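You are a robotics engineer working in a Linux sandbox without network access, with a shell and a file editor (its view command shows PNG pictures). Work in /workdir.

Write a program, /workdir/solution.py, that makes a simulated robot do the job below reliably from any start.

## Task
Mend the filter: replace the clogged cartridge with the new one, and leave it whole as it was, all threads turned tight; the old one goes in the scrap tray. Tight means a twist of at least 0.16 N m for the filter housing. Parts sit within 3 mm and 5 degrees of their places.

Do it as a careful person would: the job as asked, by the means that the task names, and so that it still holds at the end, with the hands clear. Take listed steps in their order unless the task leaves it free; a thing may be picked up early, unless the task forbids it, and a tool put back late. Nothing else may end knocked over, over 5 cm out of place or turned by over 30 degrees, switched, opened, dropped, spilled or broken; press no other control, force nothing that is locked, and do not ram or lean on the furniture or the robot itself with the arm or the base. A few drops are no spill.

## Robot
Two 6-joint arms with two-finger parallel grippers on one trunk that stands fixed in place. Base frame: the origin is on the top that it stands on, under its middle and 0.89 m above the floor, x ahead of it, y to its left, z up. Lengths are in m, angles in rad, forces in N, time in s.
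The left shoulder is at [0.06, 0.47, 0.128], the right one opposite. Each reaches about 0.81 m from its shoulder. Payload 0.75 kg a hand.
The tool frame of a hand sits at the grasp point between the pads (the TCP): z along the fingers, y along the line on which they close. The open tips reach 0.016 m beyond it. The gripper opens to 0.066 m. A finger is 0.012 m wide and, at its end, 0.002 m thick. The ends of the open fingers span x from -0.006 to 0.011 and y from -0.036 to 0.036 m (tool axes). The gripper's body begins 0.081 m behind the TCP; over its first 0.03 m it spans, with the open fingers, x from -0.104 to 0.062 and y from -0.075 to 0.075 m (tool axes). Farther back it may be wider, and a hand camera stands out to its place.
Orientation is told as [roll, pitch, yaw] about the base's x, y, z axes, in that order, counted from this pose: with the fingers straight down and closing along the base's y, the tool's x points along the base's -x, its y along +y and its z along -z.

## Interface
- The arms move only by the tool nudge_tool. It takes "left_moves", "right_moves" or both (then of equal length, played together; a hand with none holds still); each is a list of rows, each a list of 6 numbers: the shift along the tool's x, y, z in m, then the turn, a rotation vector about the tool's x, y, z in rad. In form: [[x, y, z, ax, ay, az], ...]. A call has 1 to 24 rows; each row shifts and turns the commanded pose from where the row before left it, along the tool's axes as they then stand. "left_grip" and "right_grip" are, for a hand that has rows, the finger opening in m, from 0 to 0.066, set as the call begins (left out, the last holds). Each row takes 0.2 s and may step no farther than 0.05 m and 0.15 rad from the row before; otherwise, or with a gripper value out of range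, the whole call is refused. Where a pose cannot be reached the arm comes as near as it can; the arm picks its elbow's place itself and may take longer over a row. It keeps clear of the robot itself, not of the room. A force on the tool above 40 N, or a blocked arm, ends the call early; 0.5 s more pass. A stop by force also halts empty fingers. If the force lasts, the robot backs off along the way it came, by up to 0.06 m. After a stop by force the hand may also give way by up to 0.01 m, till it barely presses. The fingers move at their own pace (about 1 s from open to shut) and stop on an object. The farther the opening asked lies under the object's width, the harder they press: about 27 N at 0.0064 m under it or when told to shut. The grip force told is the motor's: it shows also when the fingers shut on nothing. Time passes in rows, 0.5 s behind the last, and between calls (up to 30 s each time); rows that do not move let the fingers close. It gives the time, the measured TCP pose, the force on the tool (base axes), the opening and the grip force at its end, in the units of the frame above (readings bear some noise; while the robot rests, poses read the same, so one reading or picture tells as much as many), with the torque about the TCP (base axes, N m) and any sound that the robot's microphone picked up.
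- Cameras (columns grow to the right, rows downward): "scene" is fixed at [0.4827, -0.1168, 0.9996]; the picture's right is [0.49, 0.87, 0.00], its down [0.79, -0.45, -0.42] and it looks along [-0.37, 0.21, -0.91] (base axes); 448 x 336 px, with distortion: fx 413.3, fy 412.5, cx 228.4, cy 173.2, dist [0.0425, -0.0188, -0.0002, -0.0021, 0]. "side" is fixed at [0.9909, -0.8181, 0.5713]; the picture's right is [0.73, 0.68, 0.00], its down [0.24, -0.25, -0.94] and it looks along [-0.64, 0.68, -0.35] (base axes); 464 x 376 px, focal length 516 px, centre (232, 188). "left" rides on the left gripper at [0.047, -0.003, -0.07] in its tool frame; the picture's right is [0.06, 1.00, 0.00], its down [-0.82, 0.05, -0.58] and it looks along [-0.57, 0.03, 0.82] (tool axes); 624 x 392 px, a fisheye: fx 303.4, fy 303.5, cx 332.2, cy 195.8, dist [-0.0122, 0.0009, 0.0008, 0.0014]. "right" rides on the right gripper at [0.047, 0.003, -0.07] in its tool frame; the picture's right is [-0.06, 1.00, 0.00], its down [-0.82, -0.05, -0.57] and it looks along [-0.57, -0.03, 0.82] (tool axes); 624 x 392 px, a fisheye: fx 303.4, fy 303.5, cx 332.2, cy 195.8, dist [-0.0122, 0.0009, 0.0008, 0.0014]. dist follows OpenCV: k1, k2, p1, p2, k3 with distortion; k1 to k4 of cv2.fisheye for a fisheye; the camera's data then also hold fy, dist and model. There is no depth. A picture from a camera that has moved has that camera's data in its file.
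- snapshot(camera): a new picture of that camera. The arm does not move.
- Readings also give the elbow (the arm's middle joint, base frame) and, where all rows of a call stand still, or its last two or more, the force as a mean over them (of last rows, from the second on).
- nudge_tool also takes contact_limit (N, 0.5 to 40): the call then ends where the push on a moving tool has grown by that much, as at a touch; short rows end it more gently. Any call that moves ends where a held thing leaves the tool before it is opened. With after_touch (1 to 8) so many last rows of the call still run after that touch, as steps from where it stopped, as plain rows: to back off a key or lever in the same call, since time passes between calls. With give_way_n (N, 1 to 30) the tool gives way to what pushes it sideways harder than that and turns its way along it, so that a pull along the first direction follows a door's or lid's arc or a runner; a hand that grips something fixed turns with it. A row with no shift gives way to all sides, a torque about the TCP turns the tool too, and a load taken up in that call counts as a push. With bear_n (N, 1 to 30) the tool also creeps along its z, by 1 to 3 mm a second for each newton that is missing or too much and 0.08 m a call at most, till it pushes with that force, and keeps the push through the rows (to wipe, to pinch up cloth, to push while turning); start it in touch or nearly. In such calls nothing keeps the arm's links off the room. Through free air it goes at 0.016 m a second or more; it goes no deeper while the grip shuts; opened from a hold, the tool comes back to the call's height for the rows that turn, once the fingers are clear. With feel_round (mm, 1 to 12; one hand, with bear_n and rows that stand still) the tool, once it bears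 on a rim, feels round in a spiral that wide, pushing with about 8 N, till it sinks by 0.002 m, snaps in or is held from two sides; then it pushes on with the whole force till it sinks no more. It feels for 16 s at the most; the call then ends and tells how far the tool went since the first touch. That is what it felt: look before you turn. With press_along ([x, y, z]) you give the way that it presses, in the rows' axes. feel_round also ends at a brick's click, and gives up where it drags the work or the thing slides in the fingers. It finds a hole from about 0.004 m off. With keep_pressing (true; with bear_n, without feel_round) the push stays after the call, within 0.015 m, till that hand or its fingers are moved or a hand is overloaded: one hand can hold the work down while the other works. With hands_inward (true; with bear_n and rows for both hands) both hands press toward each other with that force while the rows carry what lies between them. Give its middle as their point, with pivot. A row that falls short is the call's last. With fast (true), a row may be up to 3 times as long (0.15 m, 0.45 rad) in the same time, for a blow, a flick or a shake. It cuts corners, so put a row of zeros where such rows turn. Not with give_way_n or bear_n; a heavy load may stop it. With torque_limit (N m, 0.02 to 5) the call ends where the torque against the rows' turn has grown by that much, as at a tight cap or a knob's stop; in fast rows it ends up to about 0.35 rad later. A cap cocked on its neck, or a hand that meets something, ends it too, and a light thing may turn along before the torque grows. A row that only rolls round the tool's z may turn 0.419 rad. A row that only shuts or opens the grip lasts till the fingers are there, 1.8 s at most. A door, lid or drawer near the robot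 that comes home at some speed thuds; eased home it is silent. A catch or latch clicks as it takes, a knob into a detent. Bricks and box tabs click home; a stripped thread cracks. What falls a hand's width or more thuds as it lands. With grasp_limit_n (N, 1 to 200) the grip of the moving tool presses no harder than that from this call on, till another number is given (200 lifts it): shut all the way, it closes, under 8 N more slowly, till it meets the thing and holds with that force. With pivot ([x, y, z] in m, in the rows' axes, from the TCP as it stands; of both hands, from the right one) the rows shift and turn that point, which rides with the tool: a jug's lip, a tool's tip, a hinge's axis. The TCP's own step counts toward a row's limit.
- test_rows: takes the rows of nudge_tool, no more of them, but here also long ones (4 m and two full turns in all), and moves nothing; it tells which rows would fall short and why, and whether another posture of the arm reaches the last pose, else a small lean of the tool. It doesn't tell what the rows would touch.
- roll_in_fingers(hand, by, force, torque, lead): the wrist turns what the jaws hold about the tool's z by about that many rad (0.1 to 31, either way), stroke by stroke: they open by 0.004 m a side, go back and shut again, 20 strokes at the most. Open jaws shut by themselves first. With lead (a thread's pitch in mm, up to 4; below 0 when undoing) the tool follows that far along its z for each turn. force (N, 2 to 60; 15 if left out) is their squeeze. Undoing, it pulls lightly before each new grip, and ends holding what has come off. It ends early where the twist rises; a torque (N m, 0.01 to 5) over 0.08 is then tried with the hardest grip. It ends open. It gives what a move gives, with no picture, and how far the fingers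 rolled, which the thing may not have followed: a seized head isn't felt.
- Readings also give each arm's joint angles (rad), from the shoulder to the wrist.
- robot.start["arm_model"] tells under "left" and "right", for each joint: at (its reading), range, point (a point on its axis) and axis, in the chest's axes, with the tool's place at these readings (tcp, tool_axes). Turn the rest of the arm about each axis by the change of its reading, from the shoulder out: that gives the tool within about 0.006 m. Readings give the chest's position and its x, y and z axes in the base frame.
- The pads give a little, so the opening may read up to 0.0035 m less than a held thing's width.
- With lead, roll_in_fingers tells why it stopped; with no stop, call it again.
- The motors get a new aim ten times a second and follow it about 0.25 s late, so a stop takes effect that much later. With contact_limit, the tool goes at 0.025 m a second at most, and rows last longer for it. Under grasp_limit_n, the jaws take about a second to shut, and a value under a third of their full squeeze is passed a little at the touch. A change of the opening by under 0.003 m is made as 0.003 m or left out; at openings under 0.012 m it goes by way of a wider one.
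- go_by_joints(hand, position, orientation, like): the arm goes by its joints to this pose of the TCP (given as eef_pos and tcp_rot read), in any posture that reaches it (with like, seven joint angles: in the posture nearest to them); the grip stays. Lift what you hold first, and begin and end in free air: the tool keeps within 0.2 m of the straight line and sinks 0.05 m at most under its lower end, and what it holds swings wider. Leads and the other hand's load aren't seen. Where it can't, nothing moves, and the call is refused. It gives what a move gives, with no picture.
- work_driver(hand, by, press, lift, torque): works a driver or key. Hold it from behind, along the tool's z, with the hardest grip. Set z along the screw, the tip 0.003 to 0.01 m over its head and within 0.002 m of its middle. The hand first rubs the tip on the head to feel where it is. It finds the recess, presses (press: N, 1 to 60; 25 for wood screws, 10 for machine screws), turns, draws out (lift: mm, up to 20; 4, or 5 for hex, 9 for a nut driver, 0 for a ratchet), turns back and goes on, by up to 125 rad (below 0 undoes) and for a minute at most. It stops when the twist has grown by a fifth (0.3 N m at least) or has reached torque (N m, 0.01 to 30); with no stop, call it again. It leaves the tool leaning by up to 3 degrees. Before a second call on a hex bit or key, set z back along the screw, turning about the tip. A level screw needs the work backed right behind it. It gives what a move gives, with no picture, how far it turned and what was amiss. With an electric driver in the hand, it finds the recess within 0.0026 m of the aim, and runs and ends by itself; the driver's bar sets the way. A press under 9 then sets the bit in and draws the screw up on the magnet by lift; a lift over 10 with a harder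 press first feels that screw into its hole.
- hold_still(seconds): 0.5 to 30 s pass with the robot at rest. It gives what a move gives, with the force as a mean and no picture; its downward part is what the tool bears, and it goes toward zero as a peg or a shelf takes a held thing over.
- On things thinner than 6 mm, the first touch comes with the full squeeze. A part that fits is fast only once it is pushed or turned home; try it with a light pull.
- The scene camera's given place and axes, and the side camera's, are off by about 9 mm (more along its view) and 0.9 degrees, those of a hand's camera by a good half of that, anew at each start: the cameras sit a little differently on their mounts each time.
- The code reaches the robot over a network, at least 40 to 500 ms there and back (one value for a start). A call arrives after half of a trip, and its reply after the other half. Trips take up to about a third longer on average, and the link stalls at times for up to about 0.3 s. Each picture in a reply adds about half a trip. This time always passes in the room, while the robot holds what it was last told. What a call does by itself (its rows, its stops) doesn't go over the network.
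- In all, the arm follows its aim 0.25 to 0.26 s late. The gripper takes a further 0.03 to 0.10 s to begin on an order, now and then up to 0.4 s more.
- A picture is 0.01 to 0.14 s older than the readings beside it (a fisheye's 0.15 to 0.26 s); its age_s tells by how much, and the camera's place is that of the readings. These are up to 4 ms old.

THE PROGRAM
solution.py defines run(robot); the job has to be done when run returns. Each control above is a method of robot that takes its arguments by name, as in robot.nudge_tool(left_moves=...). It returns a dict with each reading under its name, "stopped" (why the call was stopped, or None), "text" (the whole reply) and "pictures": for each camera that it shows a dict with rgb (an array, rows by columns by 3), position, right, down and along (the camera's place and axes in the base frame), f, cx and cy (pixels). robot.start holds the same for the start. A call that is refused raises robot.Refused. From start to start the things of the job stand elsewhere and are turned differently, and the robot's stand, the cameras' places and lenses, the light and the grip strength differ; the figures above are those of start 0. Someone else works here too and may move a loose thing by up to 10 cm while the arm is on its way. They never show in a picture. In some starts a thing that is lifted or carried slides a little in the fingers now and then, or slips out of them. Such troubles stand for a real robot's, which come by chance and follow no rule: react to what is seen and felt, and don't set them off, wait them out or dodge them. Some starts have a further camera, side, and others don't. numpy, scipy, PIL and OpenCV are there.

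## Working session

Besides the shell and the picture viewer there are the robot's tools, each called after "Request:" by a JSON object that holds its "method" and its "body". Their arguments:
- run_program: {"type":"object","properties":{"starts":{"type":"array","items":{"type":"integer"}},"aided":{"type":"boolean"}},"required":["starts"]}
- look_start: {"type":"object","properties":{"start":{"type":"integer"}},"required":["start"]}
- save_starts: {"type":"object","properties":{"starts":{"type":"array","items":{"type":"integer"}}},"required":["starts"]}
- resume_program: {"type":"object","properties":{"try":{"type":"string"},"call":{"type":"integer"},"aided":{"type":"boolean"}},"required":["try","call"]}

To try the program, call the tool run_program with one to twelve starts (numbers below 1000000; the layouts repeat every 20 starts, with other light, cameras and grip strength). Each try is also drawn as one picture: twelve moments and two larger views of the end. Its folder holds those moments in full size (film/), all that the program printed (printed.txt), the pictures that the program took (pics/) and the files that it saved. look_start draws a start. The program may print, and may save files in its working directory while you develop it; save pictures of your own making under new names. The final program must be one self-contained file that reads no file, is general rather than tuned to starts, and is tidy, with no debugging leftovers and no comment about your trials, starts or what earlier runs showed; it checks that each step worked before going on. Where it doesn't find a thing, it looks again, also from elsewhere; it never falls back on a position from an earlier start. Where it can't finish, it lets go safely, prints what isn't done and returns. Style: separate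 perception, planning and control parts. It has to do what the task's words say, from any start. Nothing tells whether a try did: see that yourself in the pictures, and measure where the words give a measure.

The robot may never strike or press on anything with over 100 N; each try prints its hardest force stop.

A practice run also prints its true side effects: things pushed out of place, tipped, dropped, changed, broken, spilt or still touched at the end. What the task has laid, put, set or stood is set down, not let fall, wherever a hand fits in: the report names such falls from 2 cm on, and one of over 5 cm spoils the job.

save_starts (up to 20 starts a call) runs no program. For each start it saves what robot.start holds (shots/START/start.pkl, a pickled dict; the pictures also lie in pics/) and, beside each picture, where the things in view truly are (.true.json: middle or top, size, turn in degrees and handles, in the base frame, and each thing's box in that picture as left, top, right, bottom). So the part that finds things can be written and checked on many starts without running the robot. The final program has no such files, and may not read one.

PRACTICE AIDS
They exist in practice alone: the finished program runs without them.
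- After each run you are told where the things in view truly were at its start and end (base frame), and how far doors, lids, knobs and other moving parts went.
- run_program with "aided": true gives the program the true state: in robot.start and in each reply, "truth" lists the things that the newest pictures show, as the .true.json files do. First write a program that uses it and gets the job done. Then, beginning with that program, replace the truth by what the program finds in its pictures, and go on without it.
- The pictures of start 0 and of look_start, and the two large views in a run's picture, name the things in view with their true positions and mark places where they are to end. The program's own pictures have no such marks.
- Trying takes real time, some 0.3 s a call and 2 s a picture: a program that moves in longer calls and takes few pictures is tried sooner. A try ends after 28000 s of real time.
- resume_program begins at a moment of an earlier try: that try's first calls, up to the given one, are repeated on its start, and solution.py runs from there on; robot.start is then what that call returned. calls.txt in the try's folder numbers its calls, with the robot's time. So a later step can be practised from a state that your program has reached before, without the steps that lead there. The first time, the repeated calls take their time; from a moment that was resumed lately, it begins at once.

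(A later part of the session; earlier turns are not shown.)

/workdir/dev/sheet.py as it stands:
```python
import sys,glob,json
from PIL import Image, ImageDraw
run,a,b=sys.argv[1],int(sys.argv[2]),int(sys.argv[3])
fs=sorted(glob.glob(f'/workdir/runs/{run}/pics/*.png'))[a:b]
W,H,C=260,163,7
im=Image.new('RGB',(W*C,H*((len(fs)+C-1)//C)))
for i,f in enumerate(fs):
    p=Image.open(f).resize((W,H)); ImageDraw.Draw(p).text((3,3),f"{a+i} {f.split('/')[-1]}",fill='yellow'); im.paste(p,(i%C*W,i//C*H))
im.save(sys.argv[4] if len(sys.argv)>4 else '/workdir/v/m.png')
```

View /workdir/runs/043_start312/film.png

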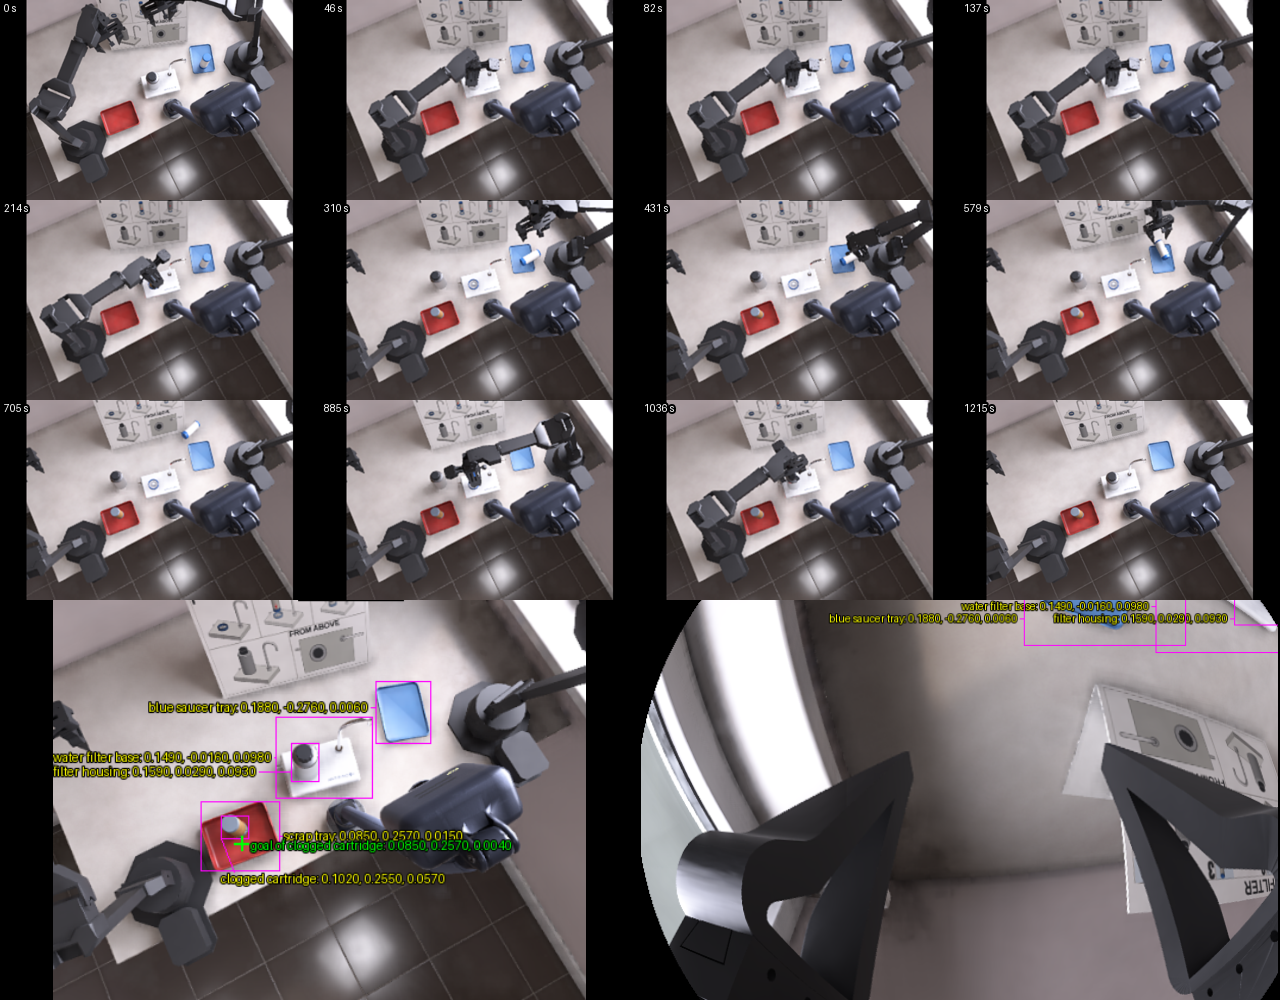

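```bash
cd /workdir; sed -n 1,700p solution.py
```

```text
"""Replace the clogged cartridge of a counter-top water filter.

The file has four parts: geometry, perception (from pictures to places), control (from places to
robot calls) and planning (the steps of the job). Lengths are in metres, angles in radians.
"""
from contextlib import suppress
from dataclasses import dataclass, replace

import cv2
import numpy as np
from scipy.optimize import least_squares
from scipy.spatial.transform import Rotation

# ================================================================ geometry

UP = np.array([0.0, 0.0, 1.0])
FINGERS_DOWN = np.diag([-1.0, 1.0, -1.0])


def unit(vector):
    return np.asarray(vector, float) / np.linalg.norm(vector, axis=-1, keepdims=True)


def turn(vector):
    return cv2.Rodrigues(np.array(vector, float))[0]


def turn_vector(matrix):
    return Rotation.from_matrix(matrix).as_rotvec()


def heading(yaw):
    return np.array([np.cos(yaw), np.sin(yaw), 0.0])


def yaw_from(yaw, direction):
    """The turn about the vertical from a yaw to a direction."""
    return np.arctan2(direction @ heading(yaw + np.pi / 2), direction @ heading(yaw))


def at_height(point, z):
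    return np.array([point[0], point[1], z])


def level_distance(a, b):
    return np.linalg.norm(np.asarray(a)[..., :2] - np.asarray(b)[..., :2], axis=-1)


def tool_axes(yaw, lean=0.0):
    """Fingers down with the camera behind them as seen along yaw; a lean points them ahead."""
    return turn(yaw * UP) @ turn([0, -lean, 0]) @ FINGERS_DOWN


def grid(centre, reach, step):
    """A level square of points round centre, as an array of rows by columns by 3."""
    ticks = np.arange(-round(reach / step), round(reach / step) + 1) * step
    x, y = np.meshgrid(ticks, ticks, indexing="ij")
    return np.stack([x, y, 0 * x], -1) + centre


@dataclass(frozen=True)
class Pose:
    """Where a round part is: the middle of its top and its axis. From a picture also the turn of its
    flutes and the share of its edges that were found."""
    top: np.ndarray
    axis: np.ndarray
    spin: float = 0.0
    support: float = 0.0

    def below(self, depth):
        return self.top - depth * self.axis

    def out_of(self, pos, rot):
        """This pose, given in the frame (pos, rot), told in the outer frame."""
        return replace(self, top=pos + rot @ self.top, axis=rot @ self.axis)

    def into(self, pos, rot):
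        return replace(self, top=(self.top - pos) @ rot, axis=self.axis @ rot)


# ============================================================== perception

CHANNELS = {
    "dark": lambda r, g, b: -100 * np.log(r + g + b + 60),
    "blue": lambda r, g, b: b - r,
    "brown": lambda r, g, b: 0.4 * r + 0.6 * g - b,
}
BLEED = {"dark": 0.55, "blue": 0.4, "brown": 0.3}  # pixels by which blur eats into the darker side of an edge


class View:
    """A picture with the place and axes (rows: right, down, along) of its camera."""

    def __init__(self, picture, origin=None, axes=None):
        self.picture = picture
        self.rgb = cv2.GaussianBlur(np.asarray(picture["rgb"], np.float32), (0, 0), 0.7)
        self.origin = np.array(picture["position"] if origin is None else origin, float)
        self.axes = np.array([picture[k] for k in ("right", "down", "along")] if axes is None else axes, float)
        self.layers = {name: mix(*cv2.split(self.rgb)) for name, mix in CHANNELS.items()}
        self.clear = np.zeros(self.rgb.shape[:2], np.float32)
        self.clear[2:-2, 2:-2] = 1

    def project(self, points):
        x, y, z = np.moveaxis((points - self.origin) @ self.axes.T, -1, 0)
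        lens, k = self.picture, self.picture.get("dist")
        if lens.get("model") == "fisheye":
            radius = np.maximum(np.hypot(x, y), 1e-9)
            angle = np.arctan2(radius, z)
            scale = angle * np.polyval([k[3], k[2], k[1], k[0], 1], np.minimum(angle, 1.4) ** 2) / radius
            x, y = x * scale, y * scale
        else:
            x, y = x / np.maximum(z, 1e-3), y / np.maximum(z, 1e-3)
            if k is not None:
                r2 = np.minimum(x * x + y * y, 1.5)
                scale = np.polyval([k[4], k[1], k[0], 1], r2)
                x, y = (x * scale + 2 * k[2] * x * y + k[3] * (r2 + 2 * x * x),
                        y * scale + k[2] * (r2 + 2 * y * y) + 2 * k[3] * x * y)
        return np.stack([lens["f"] * x + lens["cx"], lens.get("fy", lens["f"]) * y + lens["cy"]], -1)

    @staticmethod
    def sample(image, pixels):
        flat = np.float32(pixels).reshape(-1, 2)
        table = np.resize(flat, (len(flat) // 512 + 1, 512, 2))
        values = cv2.remap(image, table, None, cv2.INTER_LINEAR, borderMode=cv2.BORDER_REPLICATE)
        return values.reshape(-1, *image.shape[2:])[:len(flat)].reshape(pixels.shape[:-1] + image.shape[2:])

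    def shows(self, pixels):
        return self.sample(self.clear, pixels) > 0.99

    def cover(self, polygon, margin):
        """Leave out the part of the picture inside a polygon of pixels, and a margin round it."""
        polygon = np.int32(np.round(np.clip(polygon, -5000, 5000)))
        cv2.fillPoly(self.clear, [polygon], 0)
        cv2.polylines(self.clear, [polygon], True, 0, 2 * margin - 1)

    def edges(self, channel, sign, pixels, normals, reach):
        """Offsets along the normals to where the channel falls (sign 1), rises (-1) or changes (0) most
        steeply, and how steeply."""
        ticks = np.arange(-reach - 1, reach + 1.1, 0.5)
        profile = self.sample(self.layers[channel], pixels[:, None] + ticks[:, None] * normals[:, None])
        signed = profile[:, :-2] - profile[:, 2:]
        fall = sign * signed if sign else np.abs(signed)
        peaks = (fall[:, 1:-1] >= fall[:, :-2]) & (fall[:, 1:-1] > fall[:, 2:])
        ticks, rows = ticks[2:-2], np.arange(len(pixels))
        best = np.argmax(peaks * fall[:, 1:-1] * np.exp(-0.7 * (ticks / reach) ** 2), axis=1)
        before, peak, after = (fall[rows, best + i] for i in range(3))
        shift = 0.25 * (after - before) / np.maximum(2 * peak - before - after, 1e-3)
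        bleed = BLEED[channel] * np.sign(signed[rows, best + 1])
        return ticks[best] + np.clip(shift, -0.25, 0.25) + bleed, peak * peaks[rows, best]


# ---- round parts

@dataclass(frozen=True)
class Contour:
    """An edge of a round part at a depth under its top: the "near" or "far" arc of a circle, or the two
    "sides" from there down to end. The channel is higher inside than outside (sign 1), lower (-1) or either.
    A "band" is a near arc seen from the side; its inside is toward the top."""
    kind: str
    radius: float
    depth: float
    channel: str
    sign: int = 1
    end: float = 0.0
    flutes: float = 0.0


@dataclass(frozen=True)
class Shape:
    """A round part: its outer size, the contours of its head and those of its body, which show its lean."""
    name: str
    radius: float
    length: float
    head: tuple
    body: tuple = ()

    @property
    def contours(self):
        return self.head + self.body


FLUTES = 12
HOUSING = Shape("housing", 0.031, 0.136, (
    Contour("far", 0.0193, 0.0018, "dark", 0, flutes=0.0006),
    Contour("near", 0.0176, 0.0, "dark", -1, flutes=0.0006),
    Contour("sides", 0.0198, 0.005, "dark", end=0.019),
    Contour("near", 0.0193, 0.0222, "dark", flutes=0.0006),
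    Contour("near", 0.0291, 0.0235, "dark", 0),
    Contour("near", 0.031, 0.0288, "dark", 0)), (
    Contour("sides", 0.031, 0.035, "dark", 0, end=0.13),))
NEW = Shape("new cartridge", 0.021, 0.105, (
    Contour("far", 0.0207, 0.001, "blue"),
    Contour("near", 0.0205, 0.0075, "blue")), (
    Contour("near", 0.0205, 0.0903, "blue", -1),
    Contour("sides", 0.0205, 0.02, "blue", -1, end=0.088)))
OLD = Shape("clogged cartridge", 0.021, 0.105, (
    Contour("far", 0.0207, 0.001, "dark", 0),
    Contour("near", 0.0205, 0.0075, "brown", -1)), (
    Contour("near", 0.0205, 0.0903, "brown"),
    Contour("sides", 0.0205, 0.02, "brown", end=0.088)))
NECK = Shape("neck", 0.0275, 0.012, (
    Contour("far", 0.0275, 0.0, "blue"),
    Contour("near", 0.0275, 0.012, "blue")))
FOOT = Shape("housing's foot", 0.031, -0.107, (
    Contour("near", 0.031, 0.0, "blue", -1),), (
    Contour("near", 0.031, -0.107, "dark", 0),
    Contour("sides", 0.031, -0.003, "dark", 0, end=-0.1)))
LYING = {
    HOUSING: replace(HOUSING, head=(
        Contour("band", 0.0193, 0.001, "dark", -1),
        Contour("sides", 0.0198, 0.003, "dark", end=0.019),
        Contour("band", 0.0193, 0.0222, "dark")), body=(
        Contour("band", 0.031, 0.136, "dark", 0),
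        Contour("sides", 0.031, 0.03, "dark", 0, end=0.13))),
    NEW: replace(NEW, head=(
        Contour("band", 0.0205, 0.0075, "blue"),
        Contour("band", 0.0205, 0.0903, "blue", -1),
        Contour("sides", 0.0202, 0.012, "dark", 0, end=0.086)), body=(
        Contour("band", 0.0205, 0.0005, "dark", 0),
        Contour("band", 0.0205, 0.0005, "blue", -1),
        Contour("band", 0.0205, 0.1045, "dark", 0),
        Contour("band", 0.0205, 0.1045, "blue"))),
    OLD: replace(OLD, head=(
        Contour("band", 0.0205, 0.0075, "brown", -1),
        Contour("band", 0.0205, 0.0903, "brown"),
        Contour("sides", 0.0202, 0.012, "brown", end=0.086)), body=(
        Contour("band", 0.0205, 0.0005, "dark", 0),
        Contour("band", 0.0205, 0.1045, "dark", 0)))}


def trace(contour, pose, eye, count):
    """Points on a contour as seen from eye, and their outward directions. pose.top may hold many places."""
    sight = eye - pose.top
    toward = sight - (sight @ pose.axis)[..., None] * pose.axis + 1e-9
    grazing = np.arccos(np.minimum(contour.radius / np.linalg.norm(toward, axis=-1), 1))[..., None]
    share = (np.arange(count) + 0.5) / count
    depth = np.full(count, contour.depth)
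    if contour.kind in ("near", "band"):
        angle = grazing * (2 * share - 1) * 0.92
    elif contour.kind == "far":
        angle = np.pi + (np.pi - grazing) * (2 * share - 1) * 0.97
    else:
        angle = grazing * np.sign(share - 0.5)
        depth = contour.depth + (contour.end - contour.depth) * (2 * share % 1)
    toward = unit(toward)[..., None, :]
    outward = np.cos(angle)[..., None] * toward + np.sin(angle)[..., None] * np.cross(pose.axis, toward)
    radius = contour.radius
    if contour.flutes and pose.spin:
        bearing = np.arctan2(outward[..., 1], outward[..., 0])
        radius = radius + contour.flutes * np.cos(FLUTES * (bearing - pose.spin))[..., None]
    points = pose.top[..., None, :] - depth[:, None] * pose.axis + radius * outward
    return points, np.broadcast_to(-pose.axis, points.shape) if contour.kind == "band" else outward


def hide_part(view, shape, pose, depth=None):
    """Leave out what a part covers in the picture, down to a depth under its top."""
    rims = [trace(Contour(kind, shape.radius, d, ""), pose, view.origin, 20)[0]
            for kind in ("near", "far") for d in (0.0, depth or shape.length)]
    view.cover(cv2.convexHull(np.float32(view.project(np.concatenate(rims))))[:, 0], 2)


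def contrast(view, contours, pose, slack):
    """How well the picture differs from just inside to just outside the contours, from -1 to 1."""
    total, seen = 0.0, 0.0
    for contour in contours:
        points, outward = trace(contour, pose, view.origin, 14)
        inner, outer = view.project(points - slack * outward), view.project(points + slack * outward)
        layer, shown = view.layers[contour.channel], view.shows(outer)
        step = view.sample(layer, inner) - view.sample(layer, outer)
        step = contour.sign * step if contour.sign else np.abs(step)
        total += (step / (np.abs(step) + 25) * shown).sum(-1)
        seen += shown.sum(-1)
    return total / np.maximum(seen, 9 * len(contours))


def fit_contours(view, shape, pose, lean_doubt, height_doubt=0.02):
    """Move a pose till the shape's contours lie on edges of the picture."""
    sideways = np.linalg.svd(pose.axis[None])[2][1:]
    doubt = np.array([0.02, 0.02, height_doubt, lean_doubt, lean_doubt, 0.3])

    def posed(change):
        return Pose(pose.top + change[:3], unit(pose.axis + change[3:5] @ sideways), spin and spin + change[5])

    def traced(change):
        return np.stack([trace(contour, posed(change), view.origin, 48) for contour in shape.contours], 1)

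    change, spin = np.zeros(6), 0.0
    for lap, reach in enumerate((4, 3, 3, 2, 2, 2)):
        points, outward = traced(change)
        pixels = view.project(points)
        axis, top = posed(change).axis, posed(change).top
        along = np.array([axis + 0 * at if contour.kind == "sides" else unit(np.cross(axis, at - top))
                          for contour, at in zip(shape.contours, points)])
        normals = unit((view.project(points + 1e-4 * along) - pixels)[..., ::-1] * [1, -1])
        outside = ((view.project(points + 1e-4 * outward) - pixels) * normals).sum(-1)
        normals *= np.sign(outside)[..., None]
        offsets, strength = np.hstack([view.edges(contour.channel, contour.sign, at, across, reach)
                                       for contour, at, across in zip(shape.contours, pixels, normals)])
        spacing = np.minimum(np.linalg.norm(np.gradient(pixels, axis=1), axis=-1) / 2, 1)
        shown = (spacing * view.shows(pixels)).ravel()
        trust = np.clip((strength - 2) / 8, 0, 1) * shown
        slopes = np.array([((view.project(traced(change + 1e-5 * e)[0]) - pixels) * normals).sum(-1).ravel() / 1e-5
                           for e in np.eye(6)])
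        misses = offsets
        for _ in range(5):
            weighted = slopes * trust / (1 + (misses / (0.3 * reach)) ** 2) ** 2
            step = np.linalg.solve(weighted @ slopes.T + np.diag(doubt ** -2), weighted @ offsets - change / doubt ** 2)
            misses = offsets - step @ slopes
        change += step
        if lap == 1 and shape.contours[0].flutes:
            bearing = np.arctan2(outward[..., 1], outward[..., 0]).ravel()
            fluted = np.repeat([contour.flutes for contour in shape.contours], 48)
            spin = np.angle(np.sum(fluted * trust * misses * np.exp(1j * FLUTES * bearing))) / FLUTES + 2 * np.pi
    agrees = (np.abs(misses) < 0.8) & (strength > 3)
    return replace(posed(change), support=(shown * agrees).sum() / max(shown.sum(), 14 * len(shape.contours)))


def best_fit(poses):
    return max(poses, key=lambda pose: pose.support)


def best_places(scores, places, count, apart):
    """The places with the highest scores, no two of them closer than apart."""
    scores, places, chosen = scores.ravel().copy(), places.reshape(-1, 3), []
    for _ in range(count):
        chosen.append(places[np.argmax(scores)])
        scores[np.linalg.norm(places - chosen[-1], axis=-1) < apart] = -np.inf
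    return chosen


def likely_tops(view, shape, guess, reach, count):
    places = grid(guess.top, reach, 0.002 if reach < 0.05 else 0.003)
    return best_places(contrast(view, shape.head, Pose(places, guess.axis), 0.003), places, count, 0.01)


def search(view, shape, guess, reach, lean_doubt, height_doubt=0.02):
< truncated lines 337-392 >
..., -0.0036]])


def finger_outlines(gap):
    """Both fingertips as the hand's camera sees them, in tool axes: back, end and inner edge."""
    return np.array([(FINGER_OUTLINE + [0, gap / 2, 0]) * [1, side, 1] for side in (-1, 1)])


def hide_fingers(view, outlines):
    for back, corner, heel, inner in view.project(outlines):
        beyond = corner + unit(back - corner) * 600
        view.cover([beyond, corner, heel, heel + unit(inner - heel) * 600, beyond + [0, 600]], 3)


def seat_camera(view, gap):
    """Where the fingertips show that a hand's camera really sits: its place and axes, like the view's in
    tool axes, and how well the worst edges agree with them."""
    corners = finger_outlines(gap)
    points = corners[:, :-1, None] + np.linspace(0.15, 0.85, 10)[:, None] * np.diff(corners, axis=1)[:, :, None]
    normals = unit(np.diff(view.project(corners), axis=1)[..., ::-1] * [1, -1]) * np.array([1, -1])[:, None, None]
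    points, normals = points.reshape(-1, 3), np.repeat(normals.reshape(-1, 2), 10, axis=0)
    shifts = grid(np.zeros(3), 0.014, 0.001) + np.arange(-0.016, 0.017, 0.002)[:, None, None, None] * UP
    pixels, layer = view.project(points[::3] - shifts.reshape(-1, 1, 3)), view.layers["dark"]
    step = view.sample(layer, pixels - 3 * normals[::3]) - view.sample(layer, pixels + 3 * normals[::3])
    seat = np.r_[shifts.reshape(-1, 3)[np.argmax((step / (np.abs(step) + 25)).sum(-1))], 0, 0, 0]

    def seen_from(change):
        return view.project((points - view.origin - change[:3]) @ turn(change[3:]) + view.origin)

    def misses(change):
        return np.r_[((seen_from(change) - found) * normals).sum(-1) * (strength > 8), change[3:] * [200, 200, 40]]

    for reach in (5, 3, 2):
        pixels = seen_from(seat)
        offsets, strength = view.edges("dark", 1, pixels, normals, reach)
        found = pixels + offsets[:, None] * normals
        seat = least_squares(misses, seat, loss="soft_l1", f_scale=0.7, x_scale=0.001).x
    agrees = (np.abs(misses(seat)[:-3]) < 1.2) & (strength > 8)
    return view.origin + seat[:3], view.axes @ turn(seat[3:]).T, np.sort(agrees.reshape(6, -1).mean(-1))[:2].mean()


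# ---- the counter, seen from above

CELL = 0.004
COUNTER = grid([0.16, 0.0, 0.0], 0.48, CELL)[60:-60]
SCRAP_TRAY = ("red", (0.17, 0.13), 0.02)  # colour, size and mean height
SPARES_TRAY = ("blue", (0.16, 0.12), 0.006)


def from_above(view, height):
    """Masks over COUNTER, at a height, of what a picture shows there."""
    pixels = view.project(COUNTER + height * UP)
    rgb, shown = view.sample(view.rgb, pixels) + 5, view.shows(pixels)
    light = shown & (rgb.min(-1) > 0.65 * rgb.max(-1)) & (rgb.max(-1) > 90)
    rgb /= np.median(rgb[light], axis=0) if light.any() else 255
    r, g, b = cv2.split(rgb)
    level = cv2.GaussianBlur(np.log(g), (0, 0), 0.6)
    rough = np.abs(level - cv2.medianBlur(level, 5)) + np.hypot(*np.gradient(level))
    return {"shown": shown,
            "red": shown & (r > 1.8 * g) & (r > 0.25),
            "blue": shown & (b > 1.5 * r) & (b - r > 0.2),
            "bare": shown & (rgb.min(-1) > 0.72 * rgb.max(-1)) & (g > 0.55) & (rough < 0.06)}


def find_tray(views, colour, size, height):
    """The middle of a tray's floor, or None where the pictures don't show enough of it."""
    votes = np.zeros(COUNTER.shape[:2], np.float32)
    for view in views:
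        masks = from_above(view, height)
        votes += masks[colour] * 1.0 - masks["bare"]
    votes, patch, fits = np.clip(votes, -1, 1), grid(np.zeros(3), 0.13, CELL), []
    for yaw in np.arange(0, np.pi, 0.1):
        beyond = (np.abs(patch @ turn(yaw * UP))[..., :2] - np.array(size) / 2).max(-1)
        inside = np.float32(beyond < 0)
        scores = cv2.filter2D(votes, -1, inside / inside.sum(), borderType=cv2.BORDER_CONSTANT)
        fits.append((scores.max(), COUNTER.reshape(-1, 3)[np.argmax(scores)]))
    score, middle = max(fits, key=lambda fit: fit[0])
    return middle if score > 0.4 else None


def room_on_counter(views):
    """For each place of COUNTER, how far the pictures show bare counter all round it."""
    bare = np.any([from_above(view, 0.0)["bare"] for view in views], axis=0)
    return cv2.distanceTransform(np.pad(np.uint8(bare), 1), cv2.DIST_L2, 5)[1:-1, 1:-1] * CELL



# ================================================================= control

JOINTS = [0, 1, 3, 4, 5, 6]  # the readings hold a seventh joint that this arm doesn't have
SHOULDER, WRIST = 1, [3, 4]
PLAY = np.array([0.005, 0.009, 0.007, 0.0015, 0.0025, 0.004])  # how far friction lets a joint trail its aim
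OFFSET_DOUBT = np.array([0.01, 0.012, 0.015, 0.035, 0.045, 0.03])  # how far a joint may lie from its reading
WRIST_LIMIT = 2.13
STILL = [0.0] * 6
OPEN = 0.066
FAIR_FIT, NEAR_FIT, GOOD_FIT = 0.33, 0.4, 0.45  # support needed for a hint, for what is closely expected, and else
TRUNK_FOOT = 0.095  # what looks like a round part so near the trunk's axis is the trunk's own foot


class Trouble(Exception):
    """A step can't be finished."""


class Slipped(Trouble):
    """The held part has left the fingers."""


@dataclass(frozen=True)
class Sighting:
    """A part's pose in tool axes, and the joints' readings at which it was seen."""
    joints: np.ndarray
    pose: Pose


class Linkage:
    """Where an arm's joints put its tool, and back."""

    def __init__(self, model, chest):
        self.zero = np.array(model["at"])[JOINTS]
        self.axes = unit(np.array(model["axis"])[JOINTS])
        self.points = np.array(model["point"])[JOINTS] + chest
        self.tcp = np.array(model["tcp"]) + chest
        self.rot = turn(turn_vector(np.transpose(model["tool_axes"])))
        self.shoulder, elbow, wrist = self.points[[1, 2, 4]]
        self.stretch = 0.975 * (np.linalg.norm(elbow - self.shoulder) + np.linalg.norm(wrist - elbow))
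        self.hand = np.linalg.norm(self.tcp - wrist)

    def chain(self, joints):
        """The tool's place and axes, and how each joint shifts and turns it."""
        rot, shift, axes, points = np.eye(3), np.zeros(3), [], []
        for axis, point, angle in zip(self.axes, self.points, joints - self.zero):
            axes.append(rot @ axis)
            points.append(rot @ point + shift)
            step = turn(axes[-1] * angle)
            rot, shift = step @ rot, step @ (shift - points[-1]) + points[-1]
        tcp = rot @ self.tcp + shift
        return tcp, rot @ self.rot, np.vstack([np.cross(axes, tcp - points).T, np.transpose(axes)])

    def tool(self, joints):
        return self.chain(joints)[:2]

    def solve(self, pos, rot, joints):
        for _ in range(30):
            at, axes, slopes = self.chain(joints)
            step = np.linalg.lstsq(slopes, np.r_[pos - at, turn_vector(rot @ axes.T)], rcond=1e-3)[0]
            joints = joints + step / max(1, np.abs(step).max() / 0.3)
            if np.abs(step).max() < 0.002:
                break
        return joints

    def bearing(self, point):
        """The yaw that points from the shoulder to a place."""
        return np.arctan2(point[1] - self.shoulder[1], point[0] - self.shoulder[0])

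    def within_reach(self, pos, rot, joints):
        """The joints for a pose, with the fingers leaned outward as far as the arm needs to get there."""
        outward = turn(0.005 * np.cross(heading(self.bearing(pos)), UP))
        for _ in range(240):
            if np.linalg.norm(pos - self.hand * rot[:, 2] - self.shoulder) < self.stretch:
                joints = self.solve(pos, rot, joints)
                if joints[4] < WRIST_LIMIT:
                    return joints
            rot = outward @ rot
        raise Trouble("a place is out of reach")


class Arm:
    """One arm with its hand and camera. It learns from what the camera sees how far the joints lie from
    their readings, so all places given to it or told by it are true places in the base frame."""

    def __init__(self, robot, side):
        self.robot, self.side = robot, side
        self.linkage = Linkage(robot.start["arm_model"][side], np.array(robot.start["chest position"]))
        self.inward = -np.sign(self.linkage.shoulder[1])
        self.offsets, self.doubt = np.zeros(6), np.diag(OFFSET_DOUBT ** 2)
        self.joints = self.linkage.zero
        self.read(robot.start)
        self.aim, self.lags = self.joints, np.array([-PLAY, PLAY])
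        view, (pos, rot) = View(robot.start["pictures"][side]), self.pose()
        self.given_mount = self.mount = (view.origin - pos) @ rot, view.axes @ rot
        self.seating, self.drags = 0.5, []
        self.shape = self.held = None

    # ---- readings

    def read(self, reply):
        rot = Rotation.from_euler("xyz", reply[self.side + "_tcp_rot"]).as_matrix() @ FINGERS_DOWN
        joints = np.array(reply[self.side + "_joint angles"])[JOINTS]
        joints = self.linkage.solve(np.array(reply[self.side + "_eef_pos"]), rot, joints)
        self.doubt = self.doubt + np.diag(OFFSET_DOUBT ** 2) * 0.1 * np.abs(joints - self.joints)[:5].max()
        self.joints, self.gap = joints, reply[self.side + "_finger_gap"]
        self.torque = np.array(reply[self.side + "_ft_torque"]) @ rot[:, 2]

    def pose(self):
        return self.linkage.tool(self.joints + self.offsets)

    def load(self):
        """Where the held part is."""
        return self.held.out_of(*self.pose())

    def foot(self):
        """Where the held part's lower end is."""
        return self.load().below(self.shape.length)

    def doubts(self):
        """How far the tool's lean and its height may be off."""
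        slopes = self.linkage.chain(self.joints)[2]
        spread = np.sqrt(np.diag(slopes @ self.doubt @ slopes.T))
        return spread[3:5].max(), spread[2]

    # ---- moving

    def send(self, rows, grip=None, **options):
        """Play rows; tell why they were stopped, or None."""
        if grip is not None:
            options[self.side + "_grip"] = float(grip)
        for first in range(0, len(rows), 24):
            self.reply = self.robot.nudge_tool(**{self.side + "_moves": rows[first:first + 24]}, **options)
            self.read(self.reply)
            stopped = self.reply["stopped"] or ("out of reach" if "out of reach" in self.reply["text"] else None)
            if stopped:
                self.aim = self.joints
            if self.held and (self.gap < 0.03 or "left the tool" in str(stopped)):
                raise Slipped(f"the {self.shape.name} has slipped out of the fingers")
            if stopped:
                return stopped
        return None

    def follow(self, path, free=True, **options):
        """Take the joints' readings along a path, each joint led by the lag that it has in the way it goes.
        In free air the lags are learnt, and a stop is a trouble; else tell why it was stopped, or None."""
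        start, lag, ways, rows = self.joints, self.aim - self.joints, np.zeros(6, int), []
        at, along = self.linkage.tool(self.aim)
        for before, joints in zip([start] + path, path):
            ways = np.where(np.abs(joints - before) > 0.0008 / len(path), np.int32(np.sign(joints - before)), ways)
            self.aim = joints + np.choose(ways + 1, [self.lags[0], lag, self.lags[1]])
            to, turned = self.linkage.tool(self.aim)
            row = np.r_[(to - at) @ along, turn_vector(along.T @ turned)]
            parts = int(max(np.linalg.norm(row[:3]) / 0.048, np.linalg.norm(row[3:]) / 0.145)) + 1
            rows += [(row / parts).tolist()] * parts
            at, along = to, turned
        stopped = self.send(rows + [STILL] * 2, **options)
        if free and stopped:
            raise Trouble(f"the {self.side} arm was stopped: {stopped}")
        if free:
            self.learn_lags(ways, np.abs(self.joints - start)[:5].max())
        return stopped

    def learn_lags(self, ways, travel):
        for joint in np.flatnonzero(ways):
            way, lags = int(ways[joint] > 0), self.lags[:, joint]
            miss = self.aim[joint] - self.joints[joint] - lags[way]
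            lags[way] += 0.8 * miss
            width = (lags[way] - lags[1 - way] - miss * min(0.8, travel / 0.3)) * ways[joint]
            lags[1 - way] = lags[way] - ways[joint] * np.clip(width, PLAY[joint], 3 * PLAY[joint])

    def go(self, pos, rot, pace=0.035, **options):
        """Move the tool straight to a pose."""
        start, axes = self.pose()
        way, twist, path = pos - start, turn_vector(rot @ axes.T), [self.joints + self.offsets]
        count = int(np.ceil(1.5 * max(np.linalg.norm(way) / pace, np.linalg.norm(twist) / 0.09))) + 2
        for share in np.arange(1, count + 1) / count:
            share = share ** 2 * (3 - 2 * share)
            path.append(self.linkage.within_reach(start + share * way, turn(share * twist) @ axes, path[-1]))
        return self.follow([joints - self.offsets for joints in path[1:]], **options)

    def settle(self, pos, rot, within, pace=0.035):
        """Move the tool to a pose through free air, and again while it falls short."""
        for _ in range(3):
            self.go(pos, rot, pace)
            if np.linalg.norm(self.pose()[0] - pos) < within:
                return

    def swing(self, joints, angles, **options):
        """Turn some joints a little, while friction holds the others."""
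        step = np.zeros(6)
        step[joints] = angles
        count = int(np.abs(step).max() / 0.01) + 2
        return self.follow([self.joints + step * (i + 1) / count for i in range(count)], **options)

    def slopes(self, point):
        """How each joint shifts a point that rides with the tool."""
        pos, _, slopes = self.linkage.chain(self.joints + self.offsets)
        return slopes[:3] + np.cross(slopes[3:].T, point - pos).T

    def landing(self, point, height):
        """Where a point that rides with the tool comes to a height if only the shoulder turns."""
        arc = self.slopes(point)[:, SHOULDER]
        return point + arc * (height - point[2]) / arc[2]

    def trim(self, point, target, within):
        """Bring a point that rides with the tool over a target, with the wrist, which has the least play."""
        for _ in range(4):
            miss = (target - point())[:2]
            if np.linalg.norm(miss) < within:
                return
            self.swing(WRIST, np.clip(np.linalg.solve(self.slopes(point())[:2, WRIST], miss), -0.03, 0.03))

    def dip(self, point, height):
        """Lower a point that rides with the tool to a height or onto what is there, with the shoulder alone."""
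        self.swing(SHOULDER, (height - point[2]) / self.slopes(point)[2, SHOULDER], free=False)

    def roll(self, angle, pace=0.3):
        """Turn the tool about its own z; above 0 tightens."""
        count = int(abs(angle) / pace) + 1
        self.aim = self.aim + np.eye(6)[5] * angle * np.sign(self.linkage.axes[5] @ self.linkage.rot[:, 2])
        self.send([[0.0, 0.0, 0.0, 0.0, 0.0, angle / count]] * count + [STILL] * 2)
        if not self.held:
```

```bash
cd /workdir; python dev/sheet.py 043_start312 38 94 v/m.png; python dev/sheet.py 043_start313 0 49 v/m2.png;  python dev/sheet.py 043_start313 49 82 v/m3.png; sed -n 1,5p runs/043_start312/calls.txt; sed -n 195,420p runs/043_start312/calls.txt | cut -c1-140
```

```text
1 4.2 s nudge_tool
2 8.4 s nudge_tool
3 8.6 s snapshot
4 14.5 s nudge_tool
5 17.5 s nudge_tool
195 340.0 s nudge_tool
196 341.6 s nudge_tool
197 341.8 s snapshot
198 356.7 s nudge_tool
199 358.5 s nudge_tool
200 360.1 s nudge_tool
201 365.6 s nudge_tool
202 365.7 s snapshot
203 382.2 s nudge_tool
204 387.6 s nudge_tool
205 389.6 s nudge_tool
206 391.2 s nudge_tool
207 398.5 s nudge_tool
208 401.6 s nudge_tool
209 404.6 s nudge_tool
210 406.2 s nudge_tool
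211 414.1 s nudge_tool
212 415.3 s nudge_tool
213 418.6 s nudge_tool
214 421.6 s nudge_tool
215 423.2 s nudge_tool
216 430.9 s nudge_tool
217 433.6 s nudge_tool
218 435.3 s nudge_tool
219 440.1 s nudge_tool
220 445.6 s nudge_tool
221 450.4 s nudge_tool
222 452.0 s nudge_tool
223 456.6 s nudge_tool
224 458.2 s nudge_tool
225 466.1 s nudge_tool
226 469.1 s nudge_tool
227 470.4 s nudge_tool
228 471.4 s nudge_tool
229 471.4 s snapshot
230 474.7 s nudge_tool
231 475.5 s nudge_tool
232 476.9 s nudge_tool
233 477.7 s nudge_tool
234 480.7 s nudge_tool
235 482.3 s nudge_tool
236 485.5 s nudge_tool
237 485.8 s snapshot
238 507.2 s nudge_tool
239 512.6 s nudge_tool
240 514.2 s nudge_tool
241 515.9 s nudge_tool
242 517.5 s nudge_tool
243 517.6 s snapshot
244 533.7 s nudge_tool
245 535.7 s nudge_tool
246 537.3 s nudge_tool
247 542.9 s nudge_tool
248 543.1 s snapshot
249 562.2 s nudge_tool
250 567.6 s nudge_tool
251 569.9 s nudge_tool
252 571.5 s nudge_tool
253 579.1 s nudge_tool
254 581.8 s nudge_tool
255 583.5 s nudge_tool
256 586.9 s nudge_tool
257 587.8 s nudge_tool
258 589.2 s nudge_tool
259 590.8 s nudge_tool
260 593.0 s nudge_tool
261 593.8 s nudge_tool
262 595.6 s nudge_tool
263 598.6 s nudge_tool
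264 598.7 s snapshot
265 602.8 s nudge_tool
266 602.9 s snapshot
267 607.6 s nudge_tool
268 607.7 s snapshot
269 612.4 s nudge_tool
270 612.5 s snapshot
271 617.3 s nudge_tool
272 617.4 s snapshot
273 620.1 s nudge_tool
274 621.5 s nudge_tool
275 622.3 s nudge_tool
276 623.7 s nudge_tool
277 625.3 s nudge_tool
278 628.1 s nudge_tool
279 628.2 s snapshot
280 648.9 s nudge_tool
281 649.0 s snapshot
282 665.4 s nudge_tool
283 670.9 s nudge_tool
284 675.7 s nudge_tool
285 675.8 s snapshot
286 681.3 s nudge_tool
287 686.1 s nudge_tool
288 704.6 s nudge_tool
289 710.0 s nudge_tool
290 714.6 s nudge_tool
291 714.8 s snapshot
292 720.3 s nudge_tool
293 724.9 s nudge_tool
294 743.5 s nudge_tool
295 748.9 s nudge_tool
296 749.9 s nudge_tool
297 751.6 s nudge_tool
298 753.2 s nudge_tool
299 753.3 s snapshot
300 767.2 s nudge_tool
301 772.1 s nudge_tool
302 773.7 s nudge_tool
303 779.6 s nudge_tool
304 779.8 s snapshot
305 795.3 s nudge_tool
306 800.7 s nudge_tool
307 802.9 s nudge_tool
308 804.5 s nudge_tool
309 812.4 s nudge_tool
310 815.4 s nudge_tool
311 817.1 s nudge_tool
312 821.9 s nudge_tool
313 827.3 s nudge_tool
314 829.7 s nudge_tool
315 832.5 s nudge_tool
316 837.7 s nudge_tool
317 839.3 s nudge_tool
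318 841.1 s nudge_tool
319 841.2 s snapshot
320 844.2 s nudge_tool
321 846.6 s nudge_tool
322 847.9 s nudge_tool
323 849.1 s nudge_tool
324 849.2 s snapshot
325 852.4 s nudge_tool
326 852.5 s snapshot
327 857.4 s nudge_tool
328 857.5 s snapshot
329 860.0 s nudge_tool
330 861.4 s nudge_tool
331 862.8 s nudge_tool
332 864.2 s nudge_tool
333 865.6 s nudge_tool
334 865.7 s snapshot
335 867.6 s nudge_tool
336 871.0 s nudge_tool
337 876.4 s nudge_tool
338 876.5 s snapshot
339 879.2 s nudge_tool
340 881.6 s nudge_tool
341 881.7 s snapshot
342 884.5 s nudge_tool
343 886.1 s nudge_tool
344 886.2 s snapshot
345 888.3 s nudge_tool
346 889.7 s nudge_tool
347 891.1 s nudge_tool
348 892.5 s nudge_tool
349 892.6 s snapshot
350 894.5 s nudge_tool
351 895.9 s nudge_tool
352 897.3 s nudge_tool
353 898.7 s nudge_tool
354 898.8 s snapshot
355 900.4 s nudge_tool
356 902.0 s nudge_tool
357 903.4 s nudge_tool
358 904.8 s nudge_tool
359 907.0 s nudge_tool
360 910.0 s nudge_tool
361 911.6 s nudge_tool
362 911.7 s snapshot
363 913.5 s nudge_tool
364 915.2 s nudge_tool
365 916.5 s nudge_tool
366 918.0 s nudge_tool
367 918.1 s snapshot
368 919.8 s nudge_tool
369 921.2 s nudge_tool
370 922.6 s nudge_tool
371 924.0 s nudge_tool
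372 924.1 s snapshot
373 925.7 s nudge_tool
374 927.3 s nudge_tool
375 928.7 s nudge_tool
376 930.9 s nudge_tool
377 933.4 s nudge_tool
378 934.7 s nudge_tool
379 935.9 s nudge_tool
380 936.0 s snapshot
381 938.4 s nudge_tool
382 938.5 s snapshot
383 940.9 s nudge_tool
384 946.4 s nudge_tool
385 947.8 s nudge_tool
386 949.4 s nudge_tool
387 954.2 s nudge_tool
388 954.3 s snapshot
389 956.8 s nudge_tool
390 956.9 s snapshot
391 959.2 s nudge_tool
392 959.3 s snapshot
393 961.3 s nudge_tool
394 963.9 s nudge_tool
395 966.1 s nudge_tool
396 968.3 s nudge_tool
397 970.5 s nudge_tool
398 970.6 s snapshot
399 974.0 s nudge_tool
400 975.6 s nudge_tool
401 977.2 s nudge_tool
402 980.0 s nudge_tool
403 982.1 s nudge_tool
404 983.9 s nudge_tool
405 985.3 s nudge_tool
406 985.4 s snapshot
407 991.3 s nudge_tool
408 996.1 s nudge_tool
409 996.2 s snapshot
410 998.3 s nudge_tool
411 998.4 s snapshot
412 1000.3 s nudge_tool
413 1001.7 s nudge_tool
414 1003.9 s nudge_tool
415 1009.4 s nudge_tool
416 1014.2 s nudge_tool
417 1015.5 s nudge_tool
418 1016.7 s nudge_tool
419 1016.8 s snapshot
420 1019.5 s nudge_tool
```

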